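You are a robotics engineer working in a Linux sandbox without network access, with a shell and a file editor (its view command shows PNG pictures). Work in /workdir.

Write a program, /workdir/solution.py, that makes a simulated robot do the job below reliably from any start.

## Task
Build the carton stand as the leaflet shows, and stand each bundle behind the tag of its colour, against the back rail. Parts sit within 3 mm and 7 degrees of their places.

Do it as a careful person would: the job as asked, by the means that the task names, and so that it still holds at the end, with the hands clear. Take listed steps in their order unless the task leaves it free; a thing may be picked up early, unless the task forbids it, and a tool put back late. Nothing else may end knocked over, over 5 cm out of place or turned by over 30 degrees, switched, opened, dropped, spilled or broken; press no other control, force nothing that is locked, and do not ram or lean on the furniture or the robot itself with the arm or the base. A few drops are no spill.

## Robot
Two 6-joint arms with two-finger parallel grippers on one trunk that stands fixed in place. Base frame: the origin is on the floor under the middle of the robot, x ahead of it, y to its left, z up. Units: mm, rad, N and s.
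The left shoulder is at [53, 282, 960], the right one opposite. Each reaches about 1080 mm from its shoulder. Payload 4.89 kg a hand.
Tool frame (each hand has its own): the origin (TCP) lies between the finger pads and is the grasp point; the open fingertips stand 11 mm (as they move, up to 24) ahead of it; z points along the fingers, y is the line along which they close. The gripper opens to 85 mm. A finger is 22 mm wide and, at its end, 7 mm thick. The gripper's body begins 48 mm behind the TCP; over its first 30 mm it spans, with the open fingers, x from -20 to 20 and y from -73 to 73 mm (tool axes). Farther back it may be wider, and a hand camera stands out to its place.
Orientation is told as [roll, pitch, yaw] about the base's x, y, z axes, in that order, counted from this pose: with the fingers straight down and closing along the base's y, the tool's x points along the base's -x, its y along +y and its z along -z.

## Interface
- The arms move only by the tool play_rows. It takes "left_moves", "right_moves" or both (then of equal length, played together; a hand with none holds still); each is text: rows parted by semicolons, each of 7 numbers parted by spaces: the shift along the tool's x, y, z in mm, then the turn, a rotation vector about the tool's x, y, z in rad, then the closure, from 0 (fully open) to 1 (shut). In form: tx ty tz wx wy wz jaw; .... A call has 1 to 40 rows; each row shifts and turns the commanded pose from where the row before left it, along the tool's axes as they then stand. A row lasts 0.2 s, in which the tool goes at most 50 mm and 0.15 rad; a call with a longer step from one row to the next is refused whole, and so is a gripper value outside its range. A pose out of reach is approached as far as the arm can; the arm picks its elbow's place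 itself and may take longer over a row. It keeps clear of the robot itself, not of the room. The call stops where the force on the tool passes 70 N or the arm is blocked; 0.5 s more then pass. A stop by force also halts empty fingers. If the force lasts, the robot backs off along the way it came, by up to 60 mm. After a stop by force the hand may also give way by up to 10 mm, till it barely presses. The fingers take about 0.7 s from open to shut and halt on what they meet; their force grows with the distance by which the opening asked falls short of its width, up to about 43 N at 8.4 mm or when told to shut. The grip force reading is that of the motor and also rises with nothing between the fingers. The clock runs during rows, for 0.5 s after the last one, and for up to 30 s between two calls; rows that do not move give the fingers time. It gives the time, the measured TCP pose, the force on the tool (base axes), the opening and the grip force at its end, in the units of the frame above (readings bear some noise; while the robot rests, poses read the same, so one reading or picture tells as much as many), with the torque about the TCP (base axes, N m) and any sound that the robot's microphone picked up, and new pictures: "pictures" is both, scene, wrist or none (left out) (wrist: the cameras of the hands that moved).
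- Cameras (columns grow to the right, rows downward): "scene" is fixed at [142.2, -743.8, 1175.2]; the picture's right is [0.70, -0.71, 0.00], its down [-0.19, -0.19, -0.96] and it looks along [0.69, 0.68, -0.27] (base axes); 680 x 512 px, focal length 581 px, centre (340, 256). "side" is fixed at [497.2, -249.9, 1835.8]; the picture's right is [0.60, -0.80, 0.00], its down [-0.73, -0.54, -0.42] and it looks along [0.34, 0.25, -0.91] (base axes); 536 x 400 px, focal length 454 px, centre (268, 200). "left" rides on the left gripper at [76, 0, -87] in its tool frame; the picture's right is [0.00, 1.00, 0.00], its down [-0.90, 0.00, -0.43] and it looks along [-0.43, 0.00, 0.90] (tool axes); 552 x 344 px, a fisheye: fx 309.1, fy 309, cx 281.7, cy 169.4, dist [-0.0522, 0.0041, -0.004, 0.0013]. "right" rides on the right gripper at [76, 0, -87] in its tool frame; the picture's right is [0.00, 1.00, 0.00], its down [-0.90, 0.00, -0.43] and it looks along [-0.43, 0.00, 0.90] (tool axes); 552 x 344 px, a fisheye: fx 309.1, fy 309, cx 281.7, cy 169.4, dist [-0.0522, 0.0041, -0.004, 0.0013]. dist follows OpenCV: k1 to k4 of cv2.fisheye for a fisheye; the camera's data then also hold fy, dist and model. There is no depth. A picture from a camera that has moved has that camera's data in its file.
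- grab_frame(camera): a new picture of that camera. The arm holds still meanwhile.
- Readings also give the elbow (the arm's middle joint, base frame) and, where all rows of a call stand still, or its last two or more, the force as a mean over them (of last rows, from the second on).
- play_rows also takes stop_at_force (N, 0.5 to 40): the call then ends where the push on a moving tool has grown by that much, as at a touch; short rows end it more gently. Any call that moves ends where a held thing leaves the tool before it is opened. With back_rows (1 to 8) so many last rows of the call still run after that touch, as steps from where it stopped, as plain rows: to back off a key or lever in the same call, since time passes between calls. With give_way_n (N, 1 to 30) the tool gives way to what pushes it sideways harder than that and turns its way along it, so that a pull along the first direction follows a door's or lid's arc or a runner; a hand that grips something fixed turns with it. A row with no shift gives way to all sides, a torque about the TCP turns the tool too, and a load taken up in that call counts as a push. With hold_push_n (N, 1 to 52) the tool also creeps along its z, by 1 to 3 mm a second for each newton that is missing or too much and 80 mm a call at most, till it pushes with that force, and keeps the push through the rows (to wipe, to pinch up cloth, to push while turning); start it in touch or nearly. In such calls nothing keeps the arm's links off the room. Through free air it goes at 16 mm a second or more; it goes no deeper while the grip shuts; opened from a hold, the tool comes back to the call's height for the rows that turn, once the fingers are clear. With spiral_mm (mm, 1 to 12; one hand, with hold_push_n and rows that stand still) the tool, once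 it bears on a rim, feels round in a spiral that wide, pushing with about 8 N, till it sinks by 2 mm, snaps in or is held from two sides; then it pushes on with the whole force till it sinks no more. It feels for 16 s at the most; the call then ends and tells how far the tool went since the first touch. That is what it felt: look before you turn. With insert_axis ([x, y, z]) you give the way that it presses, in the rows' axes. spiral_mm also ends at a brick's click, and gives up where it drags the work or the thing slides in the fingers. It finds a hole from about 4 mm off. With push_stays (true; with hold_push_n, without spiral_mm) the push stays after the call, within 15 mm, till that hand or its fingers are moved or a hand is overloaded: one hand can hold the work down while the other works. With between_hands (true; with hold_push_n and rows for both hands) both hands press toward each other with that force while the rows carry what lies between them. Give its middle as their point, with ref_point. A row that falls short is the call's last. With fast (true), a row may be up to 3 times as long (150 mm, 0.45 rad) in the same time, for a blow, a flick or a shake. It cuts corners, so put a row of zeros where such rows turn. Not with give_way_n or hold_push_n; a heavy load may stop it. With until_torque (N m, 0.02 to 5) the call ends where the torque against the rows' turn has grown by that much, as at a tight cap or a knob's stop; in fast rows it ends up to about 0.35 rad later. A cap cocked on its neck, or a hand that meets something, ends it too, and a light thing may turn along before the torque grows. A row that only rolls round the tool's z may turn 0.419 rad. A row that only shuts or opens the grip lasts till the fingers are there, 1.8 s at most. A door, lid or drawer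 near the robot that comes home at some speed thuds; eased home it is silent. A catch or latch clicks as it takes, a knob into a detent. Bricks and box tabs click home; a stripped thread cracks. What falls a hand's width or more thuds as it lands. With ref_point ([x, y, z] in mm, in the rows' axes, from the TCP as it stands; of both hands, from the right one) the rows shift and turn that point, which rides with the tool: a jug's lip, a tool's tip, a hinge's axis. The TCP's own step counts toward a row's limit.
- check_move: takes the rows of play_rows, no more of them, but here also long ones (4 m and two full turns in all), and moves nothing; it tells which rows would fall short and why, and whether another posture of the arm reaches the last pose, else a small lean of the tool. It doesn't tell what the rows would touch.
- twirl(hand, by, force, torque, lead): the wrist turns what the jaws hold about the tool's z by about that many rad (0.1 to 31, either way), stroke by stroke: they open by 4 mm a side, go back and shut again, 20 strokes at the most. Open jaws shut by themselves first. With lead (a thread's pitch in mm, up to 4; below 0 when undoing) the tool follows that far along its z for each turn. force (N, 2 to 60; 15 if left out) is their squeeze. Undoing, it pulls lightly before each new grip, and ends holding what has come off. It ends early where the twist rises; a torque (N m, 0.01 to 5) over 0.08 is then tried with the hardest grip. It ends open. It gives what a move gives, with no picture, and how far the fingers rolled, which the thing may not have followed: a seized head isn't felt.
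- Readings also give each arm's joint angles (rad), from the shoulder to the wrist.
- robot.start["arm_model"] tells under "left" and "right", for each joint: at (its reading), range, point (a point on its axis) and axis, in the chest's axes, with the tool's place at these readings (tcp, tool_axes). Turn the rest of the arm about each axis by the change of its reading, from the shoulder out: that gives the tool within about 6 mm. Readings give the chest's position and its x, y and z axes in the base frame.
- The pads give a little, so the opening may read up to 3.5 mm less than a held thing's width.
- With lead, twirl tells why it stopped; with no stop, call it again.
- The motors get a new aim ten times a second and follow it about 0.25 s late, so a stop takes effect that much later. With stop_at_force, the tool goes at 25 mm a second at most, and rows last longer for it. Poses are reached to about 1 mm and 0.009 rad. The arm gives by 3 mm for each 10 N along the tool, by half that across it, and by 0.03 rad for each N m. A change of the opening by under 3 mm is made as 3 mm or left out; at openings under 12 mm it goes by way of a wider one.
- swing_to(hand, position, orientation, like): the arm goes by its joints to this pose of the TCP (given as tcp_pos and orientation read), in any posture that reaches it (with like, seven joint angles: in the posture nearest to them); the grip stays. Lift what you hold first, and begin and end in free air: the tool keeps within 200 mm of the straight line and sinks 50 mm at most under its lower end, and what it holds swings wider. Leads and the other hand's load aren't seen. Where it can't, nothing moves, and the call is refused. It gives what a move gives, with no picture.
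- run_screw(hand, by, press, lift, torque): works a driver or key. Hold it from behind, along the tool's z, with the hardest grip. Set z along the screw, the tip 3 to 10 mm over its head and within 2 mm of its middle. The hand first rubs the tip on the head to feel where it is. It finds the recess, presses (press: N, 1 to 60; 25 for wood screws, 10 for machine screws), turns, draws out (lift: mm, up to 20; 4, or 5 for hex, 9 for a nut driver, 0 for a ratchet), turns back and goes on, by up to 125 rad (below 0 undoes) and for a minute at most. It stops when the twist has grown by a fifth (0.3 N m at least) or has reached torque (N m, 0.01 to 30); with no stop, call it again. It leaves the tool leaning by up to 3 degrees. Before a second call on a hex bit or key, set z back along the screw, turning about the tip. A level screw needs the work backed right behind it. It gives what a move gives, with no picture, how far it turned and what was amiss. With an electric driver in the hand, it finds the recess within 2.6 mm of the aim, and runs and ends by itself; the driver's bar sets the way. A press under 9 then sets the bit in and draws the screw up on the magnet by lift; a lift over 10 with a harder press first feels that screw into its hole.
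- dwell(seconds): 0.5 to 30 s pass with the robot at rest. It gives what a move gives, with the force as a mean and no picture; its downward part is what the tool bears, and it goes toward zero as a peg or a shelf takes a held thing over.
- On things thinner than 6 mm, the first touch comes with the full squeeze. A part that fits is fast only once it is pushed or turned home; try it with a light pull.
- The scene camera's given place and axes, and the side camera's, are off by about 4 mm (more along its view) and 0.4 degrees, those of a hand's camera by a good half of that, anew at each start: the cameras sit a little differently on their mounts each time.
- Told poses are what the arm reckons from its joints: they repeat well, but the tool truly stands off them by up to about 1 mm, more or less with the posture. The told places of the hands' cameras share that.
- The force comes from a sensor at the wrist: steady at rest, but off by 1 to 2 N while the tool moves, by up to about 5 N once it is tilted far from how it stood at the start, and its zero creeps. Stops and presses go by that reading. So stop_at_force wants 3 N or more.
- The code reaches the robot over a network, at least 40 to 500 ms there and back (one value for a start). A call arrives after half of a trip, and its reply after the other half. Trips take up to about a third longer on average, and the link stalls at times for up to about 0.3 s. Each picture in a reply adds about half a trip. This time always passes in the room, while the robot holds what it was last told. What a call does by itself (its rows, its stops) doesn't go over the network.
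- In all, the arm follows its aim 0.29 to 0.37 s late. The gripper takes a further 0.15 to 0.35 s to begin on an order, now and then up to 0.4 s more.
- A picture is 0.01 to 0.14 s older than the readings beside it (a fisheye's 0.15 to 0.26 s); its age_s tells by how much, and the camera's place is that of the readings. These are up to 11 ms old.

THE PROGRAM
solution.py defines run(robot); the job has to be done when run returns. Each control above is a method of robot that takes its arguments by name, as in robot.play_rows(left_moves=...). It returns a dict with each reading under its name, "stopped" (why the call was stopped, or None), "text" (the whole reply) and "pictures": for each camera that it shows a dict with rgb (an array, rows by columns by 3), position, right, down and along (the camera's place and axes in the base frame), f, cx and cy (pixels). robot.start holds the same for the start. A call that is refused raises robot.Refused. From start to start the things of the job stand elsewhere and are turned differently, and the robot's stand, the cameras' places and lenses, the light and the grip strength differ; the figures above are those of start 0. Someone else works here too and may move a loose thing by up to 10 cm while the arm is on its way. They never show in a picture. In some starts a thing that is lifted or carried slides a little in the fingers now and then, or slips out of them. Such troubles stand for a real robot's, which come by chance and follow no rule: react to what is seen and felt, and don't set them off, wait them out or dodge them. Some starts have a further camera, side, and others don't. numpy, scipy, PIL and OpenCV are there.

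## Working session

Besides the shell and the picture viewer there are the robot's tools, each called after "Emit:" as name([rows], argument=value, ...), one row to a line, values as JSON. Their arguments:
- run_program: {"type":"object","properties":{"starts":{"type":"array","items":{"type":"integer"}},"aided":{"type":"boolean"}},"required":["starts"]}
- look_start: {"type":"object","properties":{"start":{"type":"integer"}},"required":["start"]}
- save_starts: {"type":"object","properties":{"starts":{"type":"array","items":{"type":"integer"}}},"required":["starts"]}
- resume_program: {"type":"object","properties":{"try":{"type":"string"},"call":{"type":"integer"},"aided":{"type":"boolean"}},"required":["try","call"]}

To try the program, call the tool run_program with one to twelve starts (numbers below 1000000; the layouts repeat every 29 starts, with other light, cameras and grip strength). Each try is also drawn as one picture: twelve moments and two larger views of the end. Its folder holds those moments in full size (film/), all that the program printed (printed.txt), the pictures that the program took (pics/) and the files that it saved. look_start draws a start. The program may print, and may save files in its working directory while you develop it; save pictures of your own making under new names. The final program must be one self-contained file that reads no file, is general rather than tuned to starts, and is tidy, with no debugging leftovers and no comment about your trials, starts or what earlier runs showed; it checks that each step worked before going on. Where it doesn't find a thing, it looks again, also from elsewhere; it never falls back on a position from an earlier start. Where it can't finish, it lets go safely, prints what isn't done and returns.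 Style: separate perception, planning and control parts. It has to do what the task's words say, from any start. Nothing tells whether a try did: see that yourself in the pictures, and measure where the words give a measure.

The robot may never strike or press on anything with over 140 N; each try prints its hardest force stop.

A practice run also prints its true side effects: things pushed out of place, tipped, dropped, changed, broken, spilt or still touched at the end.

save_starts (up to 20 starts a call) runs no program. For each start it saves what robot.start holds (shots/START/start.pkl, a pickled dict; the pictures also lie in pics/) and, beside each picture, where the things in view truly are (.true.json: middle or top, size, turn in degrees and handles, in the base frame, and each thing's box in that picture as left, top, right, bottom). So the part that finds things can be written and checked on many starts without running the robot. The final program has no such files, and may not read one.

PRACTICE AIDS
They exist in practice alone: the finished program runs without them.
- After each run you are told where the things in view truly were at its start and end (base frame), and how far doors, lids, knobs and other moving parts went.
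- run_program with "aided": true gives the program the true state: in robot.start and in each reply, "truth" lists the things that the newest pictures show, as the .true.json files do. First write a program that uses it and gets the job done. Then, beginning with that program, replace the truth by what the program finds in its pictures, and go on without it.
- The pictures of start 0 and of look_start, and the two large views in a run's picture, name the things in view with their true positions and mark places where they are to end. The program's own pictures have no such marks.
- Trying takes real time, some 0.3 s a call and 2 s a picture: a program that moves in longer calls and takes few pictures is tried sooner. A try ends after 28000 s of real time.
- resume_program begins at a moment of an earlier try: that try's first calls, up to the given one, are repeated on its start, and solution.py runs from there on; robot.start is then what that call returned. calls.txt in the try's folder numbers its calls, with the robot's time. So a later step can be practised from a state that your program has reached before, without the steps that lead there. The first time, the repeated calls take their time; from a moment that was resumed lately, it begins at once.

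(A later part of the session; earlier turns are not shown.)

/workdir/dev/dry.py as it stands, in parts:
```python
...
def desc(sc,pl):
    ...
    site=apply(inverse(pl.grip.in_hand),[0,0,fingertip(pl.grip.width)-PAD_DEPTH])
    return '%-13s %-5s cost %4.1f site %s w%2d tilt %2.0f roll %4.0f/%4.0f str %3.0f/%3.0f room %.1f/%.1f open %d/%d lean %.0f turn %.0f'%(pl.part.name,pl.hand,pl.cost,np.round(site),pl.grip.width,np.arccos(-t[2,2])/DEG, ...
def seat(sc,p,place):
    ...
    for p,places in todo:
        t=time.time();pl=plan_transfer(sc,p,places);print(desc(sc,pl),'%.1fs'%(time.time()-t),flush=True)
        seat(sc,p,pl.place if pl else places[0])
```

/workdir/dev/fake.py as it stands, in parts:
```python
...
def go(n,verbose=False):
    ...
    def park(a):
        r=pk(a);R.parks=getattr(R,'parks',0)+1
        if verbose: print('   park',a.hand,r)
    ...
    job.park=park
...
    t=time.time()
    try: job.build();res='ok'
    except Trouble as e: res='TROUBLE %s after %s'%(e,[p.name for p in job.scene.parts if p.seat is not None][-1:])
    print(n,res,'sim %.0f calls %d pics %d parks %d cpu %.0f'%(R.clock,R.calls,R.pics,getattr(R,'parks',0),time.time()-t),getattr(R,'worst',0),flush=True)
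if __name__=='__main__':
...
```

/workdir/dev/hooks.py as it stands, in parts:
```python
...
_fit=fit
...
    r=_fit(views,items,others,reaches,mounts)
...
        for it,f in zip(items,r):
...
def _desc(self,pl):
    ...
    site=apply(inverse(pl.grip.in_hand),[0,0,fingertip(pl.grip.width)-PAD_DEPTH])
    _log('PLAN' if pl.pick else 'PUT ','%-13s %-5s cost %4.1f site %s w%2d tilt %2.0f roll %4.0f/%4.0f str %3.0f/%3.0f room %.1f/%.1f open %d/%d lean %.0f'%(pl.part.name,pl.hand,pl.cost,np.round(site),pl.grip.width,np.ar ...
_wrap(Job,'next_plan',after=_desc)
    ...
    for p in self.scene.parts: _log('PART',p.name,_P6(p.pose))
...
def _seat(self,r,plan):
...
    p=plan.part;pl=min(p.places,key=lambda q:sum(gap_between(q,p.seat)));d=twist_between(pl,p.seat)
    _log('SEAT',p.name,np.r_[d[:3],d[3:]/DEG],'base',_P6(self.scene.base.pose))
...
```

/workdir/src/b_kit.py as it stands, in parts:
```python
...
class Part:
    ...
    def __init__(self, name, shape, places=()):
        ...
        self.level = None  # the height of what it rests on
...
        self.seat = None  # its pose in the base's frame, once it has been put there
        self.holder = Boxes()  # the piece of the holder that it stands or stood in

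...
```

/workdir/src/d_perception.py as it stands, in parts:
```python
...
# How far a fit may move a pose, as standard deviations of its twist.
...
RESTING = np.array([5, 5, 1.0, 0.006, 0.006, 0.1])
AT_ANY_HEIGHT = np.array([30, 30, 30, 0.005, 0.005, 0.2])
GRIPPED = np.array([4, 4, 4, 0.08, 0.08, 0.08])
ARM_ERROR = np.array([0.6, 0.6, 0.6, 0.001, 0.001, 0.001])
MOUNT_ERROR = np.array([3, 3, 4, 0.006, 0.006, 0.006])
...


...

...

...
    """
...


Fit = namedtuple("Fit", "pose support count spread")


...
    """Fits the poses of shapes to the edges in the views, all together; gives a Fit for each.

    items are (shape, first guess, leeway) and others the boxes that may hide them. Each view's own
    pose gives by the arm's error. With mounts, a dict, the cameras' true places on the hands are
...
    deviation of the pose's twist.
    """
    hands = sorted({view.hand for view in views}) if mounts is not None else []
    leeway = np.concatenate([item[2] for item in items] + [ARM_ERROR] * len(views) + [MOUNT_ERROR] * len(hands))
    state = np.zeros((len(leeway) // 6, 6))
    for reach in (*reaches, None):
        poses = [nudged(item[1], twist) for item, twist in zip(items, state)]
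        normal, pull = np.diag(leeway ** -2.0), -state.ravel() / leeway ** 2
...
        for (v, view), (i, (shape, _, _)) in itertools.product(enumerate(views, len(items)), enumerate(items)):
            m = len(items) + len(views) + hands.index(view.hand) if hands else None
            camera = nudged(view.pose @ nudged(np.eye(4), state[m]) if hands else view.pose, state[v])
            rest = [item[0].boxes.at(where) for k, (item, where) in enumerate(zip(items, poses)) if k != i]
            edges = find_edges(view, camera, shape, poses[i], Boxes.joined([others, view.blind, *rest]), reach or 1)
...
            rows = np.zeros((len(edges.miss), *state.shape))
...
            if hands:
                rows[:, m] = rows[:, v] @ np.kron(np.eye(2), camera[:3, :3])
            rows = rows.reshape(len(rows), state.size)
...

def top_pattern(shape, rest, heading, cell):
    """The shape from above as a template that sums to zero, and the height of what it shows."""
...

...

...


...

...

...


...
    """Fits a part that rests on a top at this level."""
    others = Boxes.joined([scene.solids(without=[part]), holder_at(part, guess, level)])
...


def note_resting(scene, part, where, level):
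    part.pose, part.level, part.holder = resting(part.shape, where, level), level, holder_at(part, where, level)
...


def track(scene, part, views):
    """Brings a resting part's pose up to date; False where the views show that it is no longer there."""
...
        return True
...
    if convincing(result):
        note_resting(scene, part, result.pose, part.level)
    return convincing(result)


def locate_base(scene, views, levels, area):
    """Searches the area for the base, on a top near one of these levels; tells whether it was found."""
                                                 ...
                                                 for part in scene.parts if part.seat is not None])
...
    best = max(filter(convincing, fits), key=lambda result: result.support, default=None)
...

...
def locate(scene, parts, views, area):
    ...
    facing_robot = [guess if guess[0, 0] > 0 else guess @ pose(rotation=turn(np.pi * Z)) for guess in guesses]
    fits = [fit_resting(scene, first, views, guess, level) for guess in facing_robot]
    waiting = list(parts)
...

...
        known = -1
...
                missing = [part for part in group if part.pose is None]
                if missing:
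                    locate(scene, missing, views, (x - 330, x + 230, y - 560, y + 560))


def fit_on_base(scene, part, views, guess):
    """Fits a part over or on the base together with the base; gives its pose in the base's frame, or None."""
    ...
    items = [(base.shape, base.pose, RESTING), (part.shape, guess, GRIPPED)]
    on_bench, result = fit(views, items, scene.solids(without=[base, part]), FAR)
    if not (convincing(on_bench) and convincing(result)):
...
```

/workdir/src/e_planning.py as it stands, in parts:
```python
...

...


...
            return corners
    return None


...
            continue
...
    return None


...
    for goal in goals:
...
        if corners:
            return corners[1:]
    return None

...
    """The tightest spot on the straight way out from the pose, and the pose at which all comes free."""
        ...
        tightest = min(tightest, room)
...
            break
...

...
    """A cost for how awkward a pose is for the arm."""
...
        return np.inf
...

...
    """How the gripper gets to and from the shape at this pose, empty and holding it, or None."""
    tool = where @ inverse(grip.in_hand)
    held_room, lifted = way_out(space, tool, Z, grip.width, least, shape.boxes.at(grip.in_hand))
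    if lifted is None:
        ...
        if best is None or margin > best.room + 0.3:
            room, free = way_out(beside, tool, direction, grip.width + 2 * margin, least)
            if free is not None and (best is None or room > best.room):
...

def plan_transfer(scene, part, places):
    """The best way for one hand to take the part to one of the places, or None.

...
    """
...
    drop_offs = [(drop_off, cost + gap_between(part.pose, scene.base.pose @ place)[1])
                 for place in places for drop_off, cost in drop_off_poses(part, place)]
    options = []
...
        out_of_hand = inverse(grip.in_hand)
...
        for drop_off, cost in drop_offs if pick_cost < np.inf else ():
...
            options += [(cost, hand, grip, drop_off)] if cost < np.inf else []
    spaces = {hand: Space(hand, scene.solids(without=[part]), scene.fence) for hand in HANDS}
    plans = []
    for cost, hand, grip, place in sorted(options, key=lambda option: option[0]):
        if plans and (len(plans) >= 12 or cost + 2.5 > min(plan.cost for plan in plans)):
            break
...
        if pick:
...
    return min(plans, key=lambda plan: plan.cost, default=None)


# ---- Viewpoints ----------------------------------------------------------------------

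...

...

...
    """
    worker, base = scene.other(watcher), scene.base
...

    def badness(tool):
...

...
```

```bash
cd /workdir; python - <<'EOF'
import re
p='src/d_perception.py';s=open(p).read()
s=s.replace('''RESTING = np.array([5, 5, 1.0, 0.006, 0.006, 0.1])
''','''STILL = np.array([0.8, 0.8, 0.5, 0.003, 0.003, 0.012])
RESTING = np.array([5, 5, 1.0, 0.006, 0.006, 0.1])
''')
s=s.replace('''MOUNT_ERROR = np.array([3, 3, 4, 0.006, 0.006, 0.006])
''','''MOUNT_ERROR = np.array([3, 3, 4, 0.006, 0.006, 0.006])
BLOOM = 0.5  # pixels by which a whole outline may look too wide or too narrow
NEAR, FAR = (2, 1.5, 1), (10, 6, 4, 2.5, 1.5, 1)  # how far edges are looked for, round by round, in mm
''')
a=s.index('Fit = namedtuple');b=s.index('def top_pattern')
s=s[:a]+'''def support_of(rows, hits):
    """How well the edges that were found bear out a pose, from 0 to 1.

    It is their share of all visible edges, but less where those that tell of some one way of
    moving are missing, as the ends are for a rail that has slid along its length.
    """
    rows = rows / (np.linalg.norm(rows[:, :3], axis=1, keepdims=True) + 1e-9) / [1, 1, 1, 40, 40, 40]
    found, visible = (some.T @ some + 2 * np.eye(6) for some in (rows[hits], rows))
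    return min(hits.sum() / max(len(hits), 1), 0.3 + np.linalg.eigvals(np.linalg.solve(visible, found)).real.min())


Fit = namedtuple("Fit", "pose support count spread")


def fit(views, items, others, reaches, mounts=None):
    """Fits the poses of shapes to the edges in the views, all together; gives a Fit for each.

    items are (shape, first guess, leeway) and others the boxes that may hide them. Each view's own
    pose gives by the arm's error. With mounts, a dict, the cameras' true places on the hands are
    fitted too and entered there. count is the number of visible edge points, spread the standard
    deviation of the pose's twist.
    """
    hands = sorted({view.hand for view in views}) if mounts is not None else []
    leeway = np.concatenate([item[2] for item in items] + [ARM_ERROR] * len(views) + [MOUNT_ERROR] * len(hands))
    state = np.zeros((len(leeway) // 6, 6))
    for reach in (*reaches, None):
        poses = [nudged(item[1], twist) for item, twist in zip(items, state)]
        normal, pull = np.diag(leeway ** -2.0), -state.ravel() / leeway ** 2
        levers, hits = [[] for _ in items], [[] for _ in items]
        for (v, view), (i, (shape, _, _)) in itertools.product(enumerate(views, len(items)), enumerate(items)):
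            m = len(items) + len(views) + hands.index(view.hand) if hands else None
            camera = nudged(view.pose @ nudged(np.eye(4), state[m]) if hands else view.pose, state[v])
            rest = [item[0].boxes.at(where) for k, (item, where) in enumerate(zip(items, poses)) if k != i]
            edges = find_edges(view, camera, shape, poses[i], Boxes.joined([others, view.blind, *rest]), reach or 1)
            levers[i].append(lever(edges, poses[i][:3, 3]))
            hits[i].append(edges.found & (abs(edges.miss) < np.maximum(0.8 * edges.scale, 1.2)))
            rows = np.zeros((len(edges.miss), *state.shape))
            rows[:, i], rows[:, v] = levers[i][-1], -lever(edges, camera[:3, 3])
            if hands:
                rows[:, m] = rows[:, v] @ np.kron(np.eye(2), camera[:3, :3])
            rows = rows.reshape(len(rows), state.size)
            width = np.maximum(0.4 * (reach or 1) * edges.scale, 0.8)
            weight = edges.found / (1 + (edges.miss / width) ** 2) ** 2
            weighted = rows.T * weight
            weighted -= np.outer(weighted.sum(1), weight) / (weight.sum() + BLOOM ** -2)
            normal += weighted @ rows
            pull += weighted @ edges.miss
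        if reach:
            state += np.linalg.solve(normal, pull).reshape(-1, 6)
    if hands:
        mounts.update({hand: nudged(np.eye(4), twist) for hand, twist in zip(hands, state[-len(hands):])})
    spread = np.sqrt(np.diag(np.linalg.inv(normal))).reshape(-1, 6)
    return [Fit(poses[i], support_of(np.vstack(levers[i]), np.concatenate(hits[i])), sum(map(len, hits[i])), spread[i])
            for i in range(len(items))]


'''+s[b:]
a=s.index('def fit_resting');b=s.index('def note_resting')
s=s[:a]+'''def clearest(views, shape, where, blockers):
    """The few views that show the shape at this pose best."""
    def shown(view):
        return np.linalg.norm(outline(view.lens, view.pose, shape, where, Boxes.joined([blockers, view.blind])).slope)

    return sorted(views, key=shown)[-4:]


def fit_resting(scene, part, views, guess, level, leeway=RESTING, reaches=FAR):
    """Fits a part that rests on a top at this level."""
    others = Boxes.joined([scene.solids(without=[part]), holder_at(part, guess, level)])
    guess = resting(part.shape, guess, level)
    return fit(clearest(views, part.shape, guess, others), [(part.shape, guess, leeway)], others, reaches)[0]


'''+s[b:]
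a=s.index('def track');b=s.index('def locate_base')
s=s[:a]+'''def track(scene, part, views):
    """Brings a resting part's pose up to date; False where the views show that it is no longer there."""
    result = fit_resting(scene, part, views, part.pose, part.level, STILL, NEAR)
    if result.count < 30:
        return True
    if result.support < 0.8:
        wider = fit_resting(scene, part, views, part.pose, part.level)
        result = wider if convincing(wider) and wider.support > result.support + 0.1 else result
    if convincing(result):
        note_resting(scene, part, result.pose, part.level)
    return convincing(result)


'''+s[b:]
s=s.replace("fits += fit(views, [(base.shape, turned, AT_ANY_HEIGHT)], built)","fits += fit(views, [(base.shape, turned, AT_ANY_HEIGHT)], built, FAR[1:])")
s=s.replace("fit_resting(scene, first, views, guess, level, (10, 6, 4, 2.5, 1.5, 1))","fit_resting(scene, first, views, guess, level)")
s=s.replace('''scene.solids(without=[base, part]), (8, 6, 4, 2.5, 1.5, 1))''','''scene.solids(without=[base, part]), FAR)''')
open(p,'w').write(s)

p='src/e_planning.py';s=open(p).read()
a=s.index('def route(');b=s.index('def way_out')
s=s[:a]+'''def leading_through(hand, corners):
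    return [corners[0]] + [tool for a, b in zip(corners, corners[1:]) for tool in unwound(hand, a, b)]


def plain_route(space, start, goal, gap, load):
    """The straight way, or the lowest clear way up, across and down; None where there is none."""
    heights = min(start[2, 3], goal[2, 3]) + np.array([20, 40, 60, 85, 110, 140, 180, 230])
    for way in [[]] + [[raised(space.hand, start, height), raised(space.hand, goal, height)] for height in heights]:
        corners = leading_through(space.hand, [start, *way, goal])
        if passable(space, corners, gap, load):
            return corners
    return None


def winding_route(space, start, goal, gap, load):
    """Grows clear ways from both ends, mostly upward and toward the robot, until two of them meet."""
    chance = np.random.default_rng(0)
    trees = [[start]], [[goal]]
    for attempt in range(500):
        own, other = trees[attempt % 2], trees[1 - attempt % 2]
        way = own[chance.integers(len(own))]
        step = nudged(way[-1], chance.normal((-30, 0, 25, 0, 0, 0), (45, 45, 30, 0.12, 0.12, 0.2)) * chance.uniform(0.3, 1.5))
        if space.room(step, gap, load) < CLEAR or not passable(space, [way[-1], step], gap, load):
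            continue
        own.append(way + [step])
        nearest = min(other, key=lambda way: np.linalg.norm((way[-1] - step)[:3, 3]))
        link = leading_through(space.hand, [step, nearest[-1]])
        if passable(space, link, gap, load):
            corners = way + link + nearest[-2::-1]
            return corners[::-1] if attempt % 2 else corners
    return None


def route(scene, arm, goals, finder):
    """The corners of a clear way to the first of the goals that the finder gets to, or None."""
    space, load = space_of(scene, arm), arm.load()
    for goal in goals:
        corners = space.room(goal, arm.gap, load) > 0 and finder(space, arm.tool, goal, arm.gap, load)
        if corners:
            return corners[1:]
    return None


'''+s[b:]
a=s.index('def plan_transfer');b=s.index('# ---- Viewpoints')
s=s[:a]+'''def plan_transfer(scene, part, places):
    """The best way for one hand to take the part to one of the places, or None.

    A part that a hand holds already stays in that grip, and the plan has no pick.
    """
    holding = [(arm.hand, Grip(arm.in_hand, arm.gap, 0)) for arm in scene.arms.values() if arm.held is part]
    drop_offs = [(drop_off, cost + gap_between(part.pose, scene.base.pose @ place)[1])
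                 for place in places for drop_off, cost in drop_off_poses(part, place)]
    options = []
    for hand, grip in holding or itertools.product(HANDS, grips(part)):
        out_of_hand = inverse(grip.in_hand)
        pick_cost = 0 if holding else grip.cost + strain(hand, part.pose @ out_of_hand)
        for drop_off, cost in drop_offs if pick_cost < np.inf else ():
            cost += pick_cost + strain(hand, scene.base.pose @ drop_off @ out_of_hand, spare=0 if holding else 4)
            options += [(cost, hand, grip, drop_off)] if cost < np.inf else []
    spaces = {hand: Space(hand, scene.solids(without=[part]), scene.fence) for hand in HANDS}
    plans = []
    for cost, hand, grip, place in sorted(options, key=lambda option: option[0]):
        if plans and (len(plans) >= 12 or cost + 2.5 > min(plan.cost for plan in plans)):
            break
        put = access(spaces[hand], part.shape, scene.base.pose @ place, grip, least=-SNUG if holding else SNUG)
        pick = put if holding or not put else access(spaces[hand], part.shape, part.pose, grip, least=SNUG)
        if pick:
            cost += sum(12 / max(each.room, 1) for each in (pick, put))
            plans.append(Transfer(cost, part, hand, grip, place, None if holding else pick, put))
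    return min(plans, key=lambda plan: plan.cost, default=None)


'''+s[b:]
s=s.replace('''def way_out(space, tool, direction, gap, load=None):''','''def way_out(space, tool, direction, gap, least, load=None):''').replace("if tightest < SNUG:","if tightest < least:")
s=s.replace('''def strain(hand, tool):
    """A cost for how awkward a pose is for the arm."""
    if not in_reach(hand, tool, spare=4):''','''def strain(hand, tool, spare=4):
    """A cost for how awkward a pose is for the arm."""
    if not in_reach(hand, tool, spare):''')
s=s.replace("def access(space, shape, where, grip):","def access(space, shape, where, grip, least):")
s=s.replace("way_out(space, tool, Z, grip.width, shape.boxes.at(grip.in_hand))","way_out(space, tool, Z, grip.width, least, shape.boxes.at(grip.in_hand))")
s=s.replace("way_out(beside, tool, direction, grip.width + 2 * margin)","way_out(beside, tool, direction, grip.width + 2 * margin, least)")
a=s.index('def watching_poses')
s=s[:a]+'''def watching_poses(scene, watcher, part, passing):
    """Poses from which the free hand sees both the base and the part, best first.

    They leave the other hand room to go through the passing poses.
    """
    worker, base = scene.other(watcher), scene.base
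    in_the_way = [body_boxes(worker.hand, tool, worker.gap).grown(CLEAR) for tool in (worker.tool, *passing)]
    space = Space(watcher.hand, scene.solids(), scene.fence, *in_the_way)
    before_part = Boxes.joined([scene.solids(without=[part]), worker.boxes()])
    before_base = Boxes.joined([scene.solids(without=[base]), worker.boxes()])
    own = knowledge(worker, worker.tool, part.shape, part.pose, scene.solids(without=[part]))

    def badness(tool):
        of_part = knowledge(watcher, tool, part.shape, part.pose, before_part)
        of_base = knowledge(watcher, tool, base.shape, base.pose, before_base)
        return 4 * doubt(own + of_part, GRIPPED) + doubt(of_part, GRIPPED) + 4 * doubt(of_base, RESTING)

    target = apply(part.pose, part.shape.middle / 2)
    return best_viewpoints(space, watcher, [watcher.tool, *viewpoints(watcher.hand, target, (200, 260, 330))], badness)
'''
open(p,'w').write(s)
EOF
cat > src/g_job.py <<'EOF'
# ======================================================================================
# The job
# ======================================================================================

BENCH_LEVELS = (760, 720, 800, 680, 840)  # the heights at which the board is looked for
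BENCH_SPOTS = ((850, 0), (850, -300), (850, 300), (650, 0), (650, -400), (650, 400))
# Looks of the left hand, mirrored for the right: ahead and aside of the base's middle, and the hand's yaw and pitch.
CALIBRATION_LOOKS = ((0, 0, 0, 15), (0, 0, 90, 0), (0, 0, 0, 45), (0, 0, -90, 0), (0, 0, 150, -30))
SURVEY_LOOKS = (((-60, 40, 0, 15), (-30, 280, 0, 15), (-110, 280, 0, 30)),
                ((-130, 100, 30, 0), (-20, 240, 90, 0), (-60, 420, 0, 15)),
                ((40, 60, 0, 30), (-200, 200, 0, 0), (20, 400, -30, 30)))
BUNDLE_SQUEEZE = 5.0  # mm by which the opening asked falls short of a bundle: a moderate grip
TOLERANCE = (2.0, 5 * DEG)


class Trouble(Exception):
    """A step did not go as planned."""


def close(a, b, distance, angle):
    return bool(np.all(np.less(gap_between(a, b), (distance, angle))))


class Job:
    def __init__(self, robot):
        self.scene = Scene()
        self.driver = Driver(robot, self.scene.arms)
        self.calibrated = False

    # ---- Getting about ----

    def travel(self, arm, *goals):
        """Takes the arm to the first of the goals that it has a way to; the other arm makes room if need be."""
        scene, other = self.scene, self.scene.other(arm)
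        corners = route(scene, arm, goals, plain_route)
        if corners is None and not other.held and scene.base.level is not None:
            self.park(other)
            corners = route(scene, arm, goals, plain_route)
        corners = corners or route(scene, arm, goals[:2], winding_route)
        if corners is None:
            raise Trouble(f"the {arm.hand} arm has no clear way")
        stopped = self.driver.travel(arm, corners)
        if stopped:
            raise Trouble(f"the {arm.hand} arm was stopped on its way: {stopped}")

    def park(self, arm):
        goals = [rest_pose(self.scene, arm.hand)]
        corners = route(self.scene, arm, goals, plain_route) or route(self.scene, arm, goals, winding_route)
        if corners:
            self.driver.travel(arm, corners)

    def glance(self, arm, target, distance, yaw=0, pitch=15):
        """A view of the target from about this distance, with the hand turned about so."""
        scene = self.scene
        wanted = turn(yaw * DEG * Z) @ turn(-pitch * DEG * Y) @ FINGERS_DOWN
        candidates = viewpoints(arm.hand, np.asarray(target, float), (distance, 1.2 * distance))
        space = space_of(scene, arm) if scene.other(arm).held else Space(arm.hand, scene.solids(), scene.fence)
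        self.travel(arm, *best_viewpoints(space, arm, candidates,
                                          lambda tool: 4 * np.linalg.norm(rotvec_of(tool[:3, :3] @ wanted.T))))
        return self.driver.look(arm)

    def look_round(self, looks):
        """The views of these looks, by each hand that is free."""
        centre, views = self.scene.base.pose[:3, 3], []
        for arm in sorted(self.scene.arms.values(), key=lambda arm: np.linalg.norm(arm.tool[:3, 3] - centre)):
            side = 1 if arm.hand == "left" else -1
            for ahead, aside, yaw, pitch in () if arm.held else looks:
                views.append(self.glance(arm, centre + [ahead, side * aside, 0], 290, side * yaw, pitch))
        return views

    # ---- Finding the kit ----

    def find_base(self):
        scene, views = self.scene, []
        lowest = min(arm.tool[2, 3] for arm in scene.arms.values())
        scene.fence = Boxes.spanning((0, 2000, -2000, 2000, 0, lowest - 45), (950, 2000, -2000, 2000, 0, 2000))
        for x, y in BENCH_SPOTS:
            arm = scene.arms["left" if y > 0 else "right"]
            views.append(self.glance(arm, (x, y, BENCH_LEVELS[0]), 400))
            if locate_base(scene, views, BENCH_LEVELS, (500, 1100, -600, 600)):
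                scene.fence_in()
                return
        raise Trouble("the base was not found")

    def true_cameras(self):
        self.find_base()
        calibrate(self.scene, self.look_round(CALIBRATION_LOOKS))
        self.calibrated = True

    def survey(self):
        """Looks the bench over: checks what is known, and looks again from elsewhere while a part is missing."""
        scene, views = self.scene, []
        for looks in SURVEY_LOOKS:
            fresh = self.look_round(looks)
            views += fresh
            take_stock(scene, fresh, views)
            scene.fence_in()
            missing = [part.name for part in scene.parts if part.pose is None]
            if not missing:
                return
        raise Trouble(f"not found: {', '.join(missing)}")

    # ---- Moving one part ----

    def pick(self, plan):
        """Takes the part up, unless it has moved since the plan was made."""
        scene, driver, part, grip = self.scene, self.driver, plan.part, plan.grip
        arm, planned = scene.arms[plan.hand], part.pose
        self.travel(arm, plan.pick.free)
        driver.set_gap(arm, plan.pick.opening)
        if part.seat is None and not track(scene, part, [driver.look(arm)]):
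            raise Trouble(f"the {part.name} is no longer where it was")
        if not close(planned, part.pose, 4, 4 * DEG):
            return
        correction = part.pose @ inverse(planned)
        free, grasp = correction @ plan.pick.free, part.pose @ inverse(grip.in_hand)
        met_something = driver.move(arm, [(free, CREEPING), (grasp, CAREFUL)], guard=6)
        if not met_something:
            driver.set_gap(arm, grip.width - BUNDLE_SQUEEZE if part.kind == "bundle" else 0)
        if met_something or not grip.width - 3.5 < arm.gap < grip.width + 2:
            driver.set_gap(arm, plan.pick.opening)
            driver.move(arm, [(free, 2 * CAREFUL)])
            raise Trouble(f"the fingers did not get hold of the {part.name}")
        arm.held, arm.in_hand, part.seat, part.goal = part, inverse(arm.tool) @ part.pose, None, plan.place
        stopped = driver.move(arm, [(correction @ plan.pick.lifted, CAREFUL)])
        if stopped:
            raise Trouble(f"the {part.name} could not be lifted: {stopped}")

    def watch(self, part, watcher, passing):
        """Places the free hand where it sees the base and the part."""
        poses = watching_poses(self.scene, watcher, part, passing)
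        if not poses or poses[0] is not watcher.tool:
            self.travel(watcher, *poses)

    def look_both(self):
        return [self.driver.look(arm) for arm in self.scene.arms.values()]

    def measure_in_hand(self, arm):
        """Finds how the held part truly lies in the hand, against the base as both cameras see it."""
        seen = fit_on_base(self.scene, arm.held, self.look_both(), arm.held.pose)
        if seen is None:
            raise Trouble(f"the {arm.held.name} was not seen over the base")
        arm.held.pose = self.scene.base.pose @ seen
        arm.in_hand = inverse(arm.tool) @ arm.held.pose

    def lower(self, arm, place, feeling):
        """Lowers the held part straight into its place; tells whether it got there."""
        part, driver = arm.held, self.driver
        goal = self.scene.base.pose @ place @ inverse(arm.in_hand)
        height = (arm.tool - goal)[2, 3]
        upright = place[2, 2] > 0.9999
        if part.kind == "bundle":
            short = -4 * self.scene.base.pose[:3, 0]
            if driver.move(arm, [(shifted(goal, short + height * Z), CREEPING), (shifted(goal, short + 2 * Z), CAREFUL)], guard=5):
                return False
            driver.move(arm, [(shifted(goal, 2 * Z - short / 8), CREEPING / 2)], guard=4)
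            driver.move(arm, [(shifted(driver.aims[arm.hand], -3.5 * Z), CREEPING / 2)], guard=5)
        else:
            driver.move(arm, [(shifted(goal, (height - 5) * Z), CREEPING)], guard=8)
            driver.move(arm, [(shifted(goal, -1.0 * upright * Z), CREEPING)], guard=8)
            if feeling and (arm.tool - goal)[2, 3] > 2.5:
                driver.feel_for_hole(arm)
        return (arm.tool - goal)[2, 3] < 2.5

    def put(self, plan):
        """Carries the held part over its place and sets it in, unless it is seen to lie otherwise than planned."""
        scene, driver, part = self.scene, self.driver, plan.part
        arm = scene.arms[plan.hand]
        put_down = scene.base.pose @ plan.place @ inverse(plan.grip.in_hand)
        over = inverse(scene.base.pose) @ plan.put.lifted @ plan.grip.in_hand
        self.travel(arm, plan.put.lifted)
        self.watch(part, scene.other(arm), (put_down, plan.put.free))
        for attempt in range(4):
            self.measure_in_hand(arm)
            if not close(put_down, scene.base.pose @ plan.place @ inverse(arm.in_hand), 6, 4 * DEG):
                return
            if self.lower(arm, plan.place, feeling=attempt > 0):
                break
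            driver.move(arm, [(scene.base.pose @ over @ inverse(arm.in_hand), CAREFUL)])
        else:
            raise Trouble(f"the {part.name} did not go in")
        arm.held = None
        driver.set_gap(arm, plan.put.opening)
        driver.move(arm, [(shifted(driver.aims[arm.hand], (plan.put.free - put_down)[:3, 3]), 2 * CAREFUL)])
        place = min(part.places, key=lambda place: sum(gap_between(place, plan.place)))
        part.seat = fit_on_base(scene, part, self.look_both(), scene.base.pose @ place)
        if part.seat is None:
            raise Trouble(f"the {part.name} was not seen in its place")
        scene.set_base(scene.base.pose)

    # ---- The leaflet's steps ----

    @staticmethod
    def in_place(part):
        return part.seat is not None and any(close(part.seat, place, *TOLERANCE) for place in part.places)

    def plan_for(self, part):
        """The plan for this part, to the free place that it was meant for or else to the farthest one."""
        scene = self.scene
        taken = [other.seat for other in scene.parts if other.kind == part.kind and other is not part and other.seat is not None]
        places = [place for place in part.places if all(abs((place - seat)[1, 3]) > 20 for seat in taken)]
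        if part.goal is None:
            places.sort(key=lambda place: -round(gap_between(scene.base.pose @ place, part.pose)[0]))
        else:
            places.sort(key=lambda place: round(abs((place - part.goal)[1, 3])))
        return plan_transfer(scene, part, places[:2]) or plan_transfer(scene, part, places[2:])

    def next_plan(self):
        """The plan for the part in hand, or for the next in the leaflet's order; None once all are in place."""
        scene = self.scene
        held = [arm.held for arm in scene.arms.values() if arm.held]
        nearest_first = sorted(scene.hoops, key=lambda hoop: gap_between(hoop.pose, scene.base.pose)[0])
        for step in (held, nearest_first, [scene.rail], scene.tags, scene.bundles):
            waiting = [part for part in step if not self.in_place(part)]
            for part in waiting:
                plan = self.plan_for(part)
                if plan:
                    return plan
            if waiting:
                raise Trouble(f"no hand can take the {waiting[0].name} to its place")
        return None

    def build(self):
        self.true_cameras()
        self.survey()
        for _ in range(60):
            plan = self.next_plan()
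            if plan is None:
                break
            if plan.pick:
                self.pick(plan)
            else:
                self.put(plan)
        for arm in self.scene.arms.values():
            self.park(arm)


def run(robot):
    job = Job(robot)
    try:
        job.build()
    except Trouble as trouble:
        print(f"Stopped: {trouble}")
EOF
python - <<'EOF'
p='/workdir/src/b_kit.py';s=open(p).read()
s=s.replace('''        self.seat = None  # its pose''','''        self.goal = None  # the place that it is being taken to
        self.seat = None  # its pose''')
open(p,'w').write(s)
p='/workdir/src/d_perception.py';s=open(p).read()
a=s.index('def fit_on_base')
s=s[:a]+'''def take_stock(scene, fresh, views):
    """Checks the resting parts against the fresh views, and searches all the views for those that are missing."""
    held = [arm.held for arm in scene.arms.values()]
    for part in scene.located():
        if part.seat is None and part not in held and not track(scene, part, fresh) and part is not scene.base:
            part.pose, part.holder = None, Boxes()
    x, y = scene.base.pose[:2, 3]
    groups = [[part] for part in (*scene.bundles[::-1], scene.rail)] + [scene.hoops]
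    for step in (groups, [[tag] for tag in scene.tags]):
        known = -1
        while known < len(scene.located()) and (step is groups or all(part.pose is not None for part in scene.bundles)):
            known = len(scene.located())
            for group in step:
                missing = [part for part in group if part.pose is None]
                if missing:
                    locate(scene, missing, views, (x - 330, x + 230, y - 560, y + 560))


'''+s[a:]
open(p,'w').write(s)
p='/workdir/dev/hooks.py';s=open(p).read()
s=s.replace("def fit(views,items,others,reaches=(6,4,2.5,1.5,1),mounts=None):","def fit(views,items,others,reaches,mounts=None):")
s=s.replace("if len(views)<=3 or mounts is not None:","if (len(views)<=2 and _S['n']>3) or mounts is not None or r[0].support>0.5 and _S['n']>3:")
s=s.replace("_wrap(Job,'find_parts',after=_dump)","_wrap(Job,'survey',after=_dump)")
s=s.replace("    p=plan.part;pl=min","    if plan.part.seat is None: return\n    p=plan.part;pl=min")
s=s.replace("'%(pl.part.name,pl.hand","'%(pl.part.name,pl.hand").replace("pl.pick.room,pl.put.room,pl.pick.opening","(pl.pick or pl.put).room,pl.put.room,(pl.pick or pl.put).opening").replace("_log('PLAN %-13s","_log('PLAN' if pl.pick else 'PUT ','%-13s")
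open(p,'w').write(s)
p='/workdir/dev/dry.py';s=open(p).read()
s=s.replace("pl.pick.room,pl.put.room,pl.pick.opening","(pl.pick or pl.put).room,pl.put.room,(pl.pick or pl.put).opening")
open(p,'w').write(s)
p='/workdir/dev/fake.py';s=open(p).read()
s=s.replace("""        r=pk(a);R.parks""","""        r=pk(a);R.parks""")
s=s.replace("    t=time.time()\n    try:","""    wt=job.watch
    def watch(p,w,ps):
        wt(p,w,ps);sc=job.scene;k=sc.other(w)
        own=knowledge(k,k.tool,p.shape,p.pose,sc.solids(without=[p]));o=knowledge(w,w.tool,p.shape,p.pose,Boxes.joined([sc.solids(without=[p]),k.boxes()]))
        b=knowledge(w,w.tool,sc.base.shape,sc.base.pose,Boxes.joined([sc.solids(without=[sc.base]),k.boxes()]))
        d=doubt(own+o,GRIPPED),doubt(o,GRIPPED),doubt(b,RESTING);R.worst=max(getattr(R,'worst',(0,'')),(round(d[0],2),p.name))
        if verbose: print('     watch',w.tool[:3,3],'doubt %.2f %.2f %.2f'%d)
    job.watch=watch
    t=time.time()
    try:""").replace("time.time()-t),flush","time.time()-t),getattr(R,'worst',0),flush")
open(p,'w').write(s)
EOF
printf '\n\n' >> src/a_geometry.py; tail -c 200 src/f_control.py | cat -A | tail -3; dev/build.sh; export OMP_NUM_THREADS=1; python dev/fake.py 0
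```

```text
        self.aims[arm.hand] = arm.tool$
$
$
  75 hoop 5        right cost  5.2 site [ 0.  0. 83.] w 6 tilt 30 roll   22/   5 str 792/678 room 9.2/5.1 open 24/17 lean 0 turn 0
  89 hoop 5        right cost  5.3 site [ 0.  0. 83.] w 6 tilt 30 roll   22/   5 str 795/678 room 5.1/5.1 open 17/17 lean 0 turn 0
     watch [923.89 -80.88 855.61] doubt 0.36 0.63 0.33
 107 hoop 4        right cost  5.0 site [ 0.  0. 83.] w 6 tilt 40 roll   23/   7 str 794/667 room 9.2/9.2 open 24/24 lean 0 turn 0
   park left None
 125 hoop 4        right cost  3.5 site [-0.  0. 83.] w 6 tilt 40 roll   23/   7 str 795/667 room 9.2/9.2 open 24/24 lean 0 turn 0
     watch [922.07 -28.93 855.63] doubt 0.38 0.65 0.28
 142 hoop 3        left  cost  4.2 site [ 0.  0. 83.] w 6 tilt 30 roll   -9/ -25 str 662/795 room 9.2/9.2 open 24/24 lean 0 turn 0
 157 hoop 3        left  cost  3.7 site [-0. -0. 83.] w 6 tilt 30 roll   -9/ -25 str 666/795 room 9.2/9.2 open 24/24 lean 0 turn 0
   park right None
     watch [ 922.98 -210.13  916.74] doubt 0.58 0.92 0.43
 178 hoop 2        left  cost  3.6 site [ 0.  0. 83.] w 6 tilt 20 roll   -6/ -22 str 683/796 room 9.2/9.2 open 24/24 lean 0 turn 0
 190 hoop 2        left  cost  3.4 site [-0. -0. 83.] w 6 tilt 20 roll   -6/ -22 str 688/796 room 9.2/9.2 open 24/24 lean 0 turn 0
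     watch [ 906.27 -168.68  900.98] doubt 0.42 0.94 0.46
 205 hoop 1        left  cost  3.1 site [ 0.  0. 83.] w 6 tilt 20 roll   -3/ -19 str 672/770 room 9.2/9.2 open 24/24 lean 0 turn 0
 217 hoop 1        left  cost  2.9 site [-0. -0. 83.] w 6 tilt 20 roll   -3/ -19 str 676/770 room 9.2/9.2 open 24/24 lean 0 turn 0
     watch [ 904.45 -116.71  900.97] doubt 0.42 0.94 0.57
 234 back rail     right cost 28.2 site [  0. -65.  21.] w18 tilt 20 roll   92/  92 str 592/808 room 6.9/4.3 open 36/29 lean 14 turn 14
 246 back rail     right cost 27.1 site [  0. -65.  21.] w18 tilt 20 roll   92/  92 str 594/808 room 4.3/4.3 open 29/29 lean 14 turn 14
   park left None
     watch [925.46  10.07 937.62] doubt 0.69 1.35 0.69
 269 green tag     left  cost  3.0 site [ 0.  0. 41.] w 6 tilt  0 roll   78/  67 str 664/741 room 9.0/9.0 open 24/24 lean 0 turn 0
 285 green tag     left  cost  2.8 site [-0.  0. 41.] w 6 tilt  0 roll   78/  67 str 669/741 room 9.0/9.0 open 24/24 lean 0 turn 0
     watch [735.41 -94.73 848.64] doubt 0.64 2.69 0.70
 304 blue tag      left  cost  3.0 site [ 0.  0. 41.] w 6 tilt  0 roll   88/  64 str 624/770 room 9.0/9.0 open 24/24 lean 0 turn 0
 316 blue tag      left  cost  2.8 site [-0.  0. 41.] w 6 tilt  0 roll   88/  64 str 629/770 room 9.0/9.0 open 24/24 lean 0 turn 0
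   park right None
     watch [ 700.45 -107.94  848.64] doubt 0.81 1.70 0.59
 342 orange tag    right cost  3.0 site [ 0.  0. 41.] w 6 tilt  0 roll  -66/ -79 str 779/691 room 9.0/9.0 open 24/24 lean 0 turn 0
   park left None
 365 orange tag    right cost  2.9 site [ 0.  0. 41.] w 6 tilt  0 roll  -66/ -79 str 783/691 room 9.0/9.0 open 24/24 lean 0 turn 0
     watch [739.04 -22.69 848.63] doubt 0.64 2.84 0.85
 384 red tag       left  cost  3.5 site [ 0. -0. 41.] w 6 tilt 20 roll   89/  61 str 617/778 room 9.0/8.9 open 24/24 lean 0 turn 0
 400 red tag       left  cost  3.1 site [-0.  0. 41.] w 6 tilt 20 roll   89/  61 str 622/778 room 8.9/8.9 open 24/24 lean 0 turn 0
   park right None
     watch [ 704.08 -211.87  848.62] doubt 0.80 1.82 1.13
 425 orange bundle right cost  2.8 site [  0.   0. 109.] w34 tilt 10 roll   -0/  10 str 710/781 room 9.0/9.0 open 52/52 lean 0 turn 0
 441 orange bundle right cost  2.8 site [ -0.   0. 109.] w34 tilt 10 roll   -0/  10 str 715/781 room 9.0/9.0 open 52/52 lean 0 turn 0
   park left None
     watch [904.5   34.25 979.96] doubt 0.34 0.54 1.06
 467 red bundle    right cost  7.5 site [  0.   0. 123.] w34 tilt 10 roll   -9/   7 str 703/759 room 9.0/2.0 open 52/39 lean 0 turn 0
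 478 red bundle    right cost 12.1 site [ -0.   0. 123.] w34 tilt 10 roll   -9/   7 str 707/759 room 2.0/2.0 open 39/39 lean 0 turn 0
     watch [ 882.09   25.51 1036.37] doubt 0.71 1.25 1.13
 498 green bundle  right cost  3.9 site [-15.   0.  87.] w34 tilt 20 roll   -5/  16 str 641/782 room 9.0/7.1 open 52/52 lean 0 turn 0
 511 green bundle  right cost  3.7 site [-15.   0.  87.] w34 tilt 20 roll   -5/  16 str 644/782 room 7.1/7.1 open 52/52 lean 0 turn 0
   park left None
     watch [935.75 128.36 990.23] doubt 0.34 0.75 1.27
 539 blue bundle   right cost  8.2 site [-15.   0.  97.] w34 tilt 10 roll  -14/  13 str 685/792 room 9.0/2.0 open 52/39 lean 0 turn 0
 553 blue bundle   right cost 12.5 site [-15.   0.  97.] w34 tilt 10 roll  -14/  13 str 689/792 room 2.0/2.0 open 39/39 lean 0 turn 0
     watch [912.67  86.57 976.97] doubt 0.37 0.60 1.18
   park left None
   park right None
0 ok sim 583 calls 187 pics 87 parks 10 cpu 18 (np.float64(0.81), 'blue tag')
```

Emit:
run_program(starts=[0])

```text
start 0: the program ran to its end; ended at 136 s after 60 calls; force stops 0; side effects: none; picture: runs/009_start0/film.png
truly, at the start (base frame, mm): stand base middle [898.0, -81.0, 778.0], turned -88.0 degrees; wire hoop middle [905.0, 279.0, 805.0], turned -88.0 degrees; wire hoop middle [907.0, 234.0, 805.0], turned -88.0 degrees; wire hoop middle [909.0, 189.0, 805.0], turned -88.0 degrees; wire hoop middle [910.0, 144.0, 805.0], turned -88.0 degrees; wire hoop middle [912.0, 99.0, 805.0], turned -88.0 degrees; back rail middle [733.0, -87.0, 772.0], turned -88.0 degrees; green size tag middle [780.0, 152.0, 787.0], turned -88.0 degrees; green-banded bundle middle [897.0, -323.0, 808.0], turned -88.0 degrees; blue size tag middle [775.0, 280.0, 787.0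], turned -88.0 degrees; blue-banded bundle middle [901.0, -455.0, 813.0], turned -88.0 degrees; orange size tag middle [782.0, 88.0, 787.0], turned -88.0 degrees; orange-banded bundle middle [894.0, -257.0, 819.0], turned -88.0 degrees; red size tag middle [778.0, 216.0, 787.0], turned -88.0 degrees; red-banded bundle middle [899.0, -389.0, 826.0], turned -88.0 degrees; tag holder middle [779.0, 184.0, 767.0], turned -88.0 degrees
truly, at the end (base frame, mm): stand base middle [898.0, -81.0, 778.0], turned -88.0 degrees; wire hoop middle [905.0, 279.0, 805.0], turned -88.0 degrees; wire hoop middle [907.0, 234.0, 805.0], turned -88.0 degrees; wire hoop middle [909.0, 189.0, 805.0], turned -88.0 degrees; wire hoop middle [910.0, 144.0, 805.0], turned -88.0 degrees; wire hoop middle [912.0, 99.0, 805.0], turned -88.0 degrees; back rail middle [733.0, -87.0, 772.0], turned -88.0 degrees; green size tag middle [780.0, 152.0, 787.0], turned -88.0 degrees; green-banded bundle middle [897.0, -323.0, 808.0], turned -88.0 degrees; blue size tag middle [775.0, 280.0, 787.0], turned -88.0 degrees; blue-banded bundle middle [901.0, -455.0, 813.0], turned -88.0 degrees; orange size tag middle [782.0, 88.0, 787.0], turned -88.0 degrees; orange-banded bundle middle [894.0, -257.0, 819.0], turned -88.0 degrees; red size tag middle [778.0, 216.0, 787.0], turned -88.0 degrees; red-banded bundle middle [899.0, -389.0, 826.0], turned -88.0 degrees; hoop holder middle [909.0, 189.0, 773.0], turned -88.0 degrees
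rk [42, 38, 40, 34] sup 0.94 n 326 moved [-9.44  1.47 -0.63  0.05 -0.09  1.98] sd [0.54 0.48 0.53 0.23 0.28 0.13]
[ 49   119s]    play left 13  at [811.  -21.9 997.3] err [ 0.   -0.41 -0.61  0.1  -0.02  0.17] F [ 0.   0.2 -0.1] gap 85.3 0.1  
[ 51   122s]    play left 8  at [709.9 118.3 976.1] err [ 0.12 -0.21 -0.21 -0.23 -0.06 -0.  ] F [ 0.1 -0.8  0.8] gap 85.3 0.0  
[ 53   126s]    play left 10  at [842.4 363.1 955.6] err [-0.01  0.36  0.11  0.1   0.18  0.03] F [-1.2 -0.8  0.2] gap 85.3 0.1  
[ 55   129s]    play right 13  at [ 810.4 -141.4  997.7] err [-0.6   0.09 -0.21  0.    0.38 -0.17] F [-0.1  0.7  0.3] gap 85.3 0.1  
[ 57   132s]    play right 8  at [ 709.7 -281.1  976.4] err [-0.08  0.39  0.09 -0.11 -0.11  0.11] F [0.3 0.9 0. ] gap 85.3 0.1  
[ 59   136s]    play right 10  at [ 842.7 -525.8  954.8] err [ 0.29 -0.08 -0.69  0.13 -0.02  0.14] F [-0.2  0.1 -0.1] gap 85.3 0.1  
[ 60   136s]    fit base yellow [58, 52, 56, 50] sup 1.00 n 674 moved [-0.18 -0.21 -0.02  0.05 -0.01 -0.  ] sd [0.35 0.34 0.32 0.09 0.08 0.07]
[ 60   136s]    fit hoop dark [56, 60, 50, 54] sup 0.86 n 236 moved [-0.07  0.25 -0.1  -0.01 -0.01 -0.01] sd [0.45 0.51 0.37 0.16 0.16 0.23]
[ 60   136s]    fit hoop dark [60, 52, 50, 54] sup 0.89 n 302 moved [ 0.04  0.18 -0.28 -0.    0.01 -0.12] sd [0.44 0.45 0.35 0.16 0.16 0.22]
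[ 60   136s]    fit hoop dark [56, 54, 52, 50] sup 0.91 n 316 moved [-0.02  0.08 -0.35 -0.02 -0.    0.01] sd [0.44 0.41 0.36 0.15 0.16 0.17]
[ 60   136s]    fit hoop dark [56, 50, 52, 54] sup 0.92 n 305 moved [-0.24  0.12 -0.38 -0.01  0.    0.03] sd [0.43 0.43 0.35 0.16 0.16 0.18]
[ 60   136s]    fit hoop dark [54, 56, 52, 50] sup 0.88 n 329 moved [-0.07  0.06 -0.34  0.   -0.01 -0.04] sd [0.45 0.4  0.36 0.15 0.16 0.15]
[ 60   136s]    fit rail grey [60, 54, 52, 58] sup 0.99 n 311 moved [-0.18 -0.03 -0.2  -0.01  0.01  0.05] sd [0.36 0.46 0.38 0.14 0.17 0.09]
[ 60   136s]    fit bundle blue [54, 58, 56, 60] sup 0.99 n 183 moved [-0.11  0.02  0.02 -0.04 -0.02 -0.13] sd [0.56 0.53 0.4  0.13 0.12 0.18]
[ 60   136s]    fit bundle orange [58, 52, 50, 56] sup 0.98 n 476 moved [ 0.31 -0.2   0.03 -0.04 -0.04 -0.05] sd [0.46 0.4  0.36 0.11 0.1  0.13]
[ 60   136s]    fit bundle red [50, 58, 56, 60] sup 0.89 n 484 moved [ 0.23 -0.02  0.15 -0.07  0.01 -0.02] sd [0.41 0.42 0.33 0.11 0.09 0.12]
[ 60   136s] TROUBLE not found: green tag, blue tag, orange tag, red tag, green bundle
Stopped: not found: green tag, blue tag, orange tag, red tag, green bundle
[ 60   136s] END cpu 13
```

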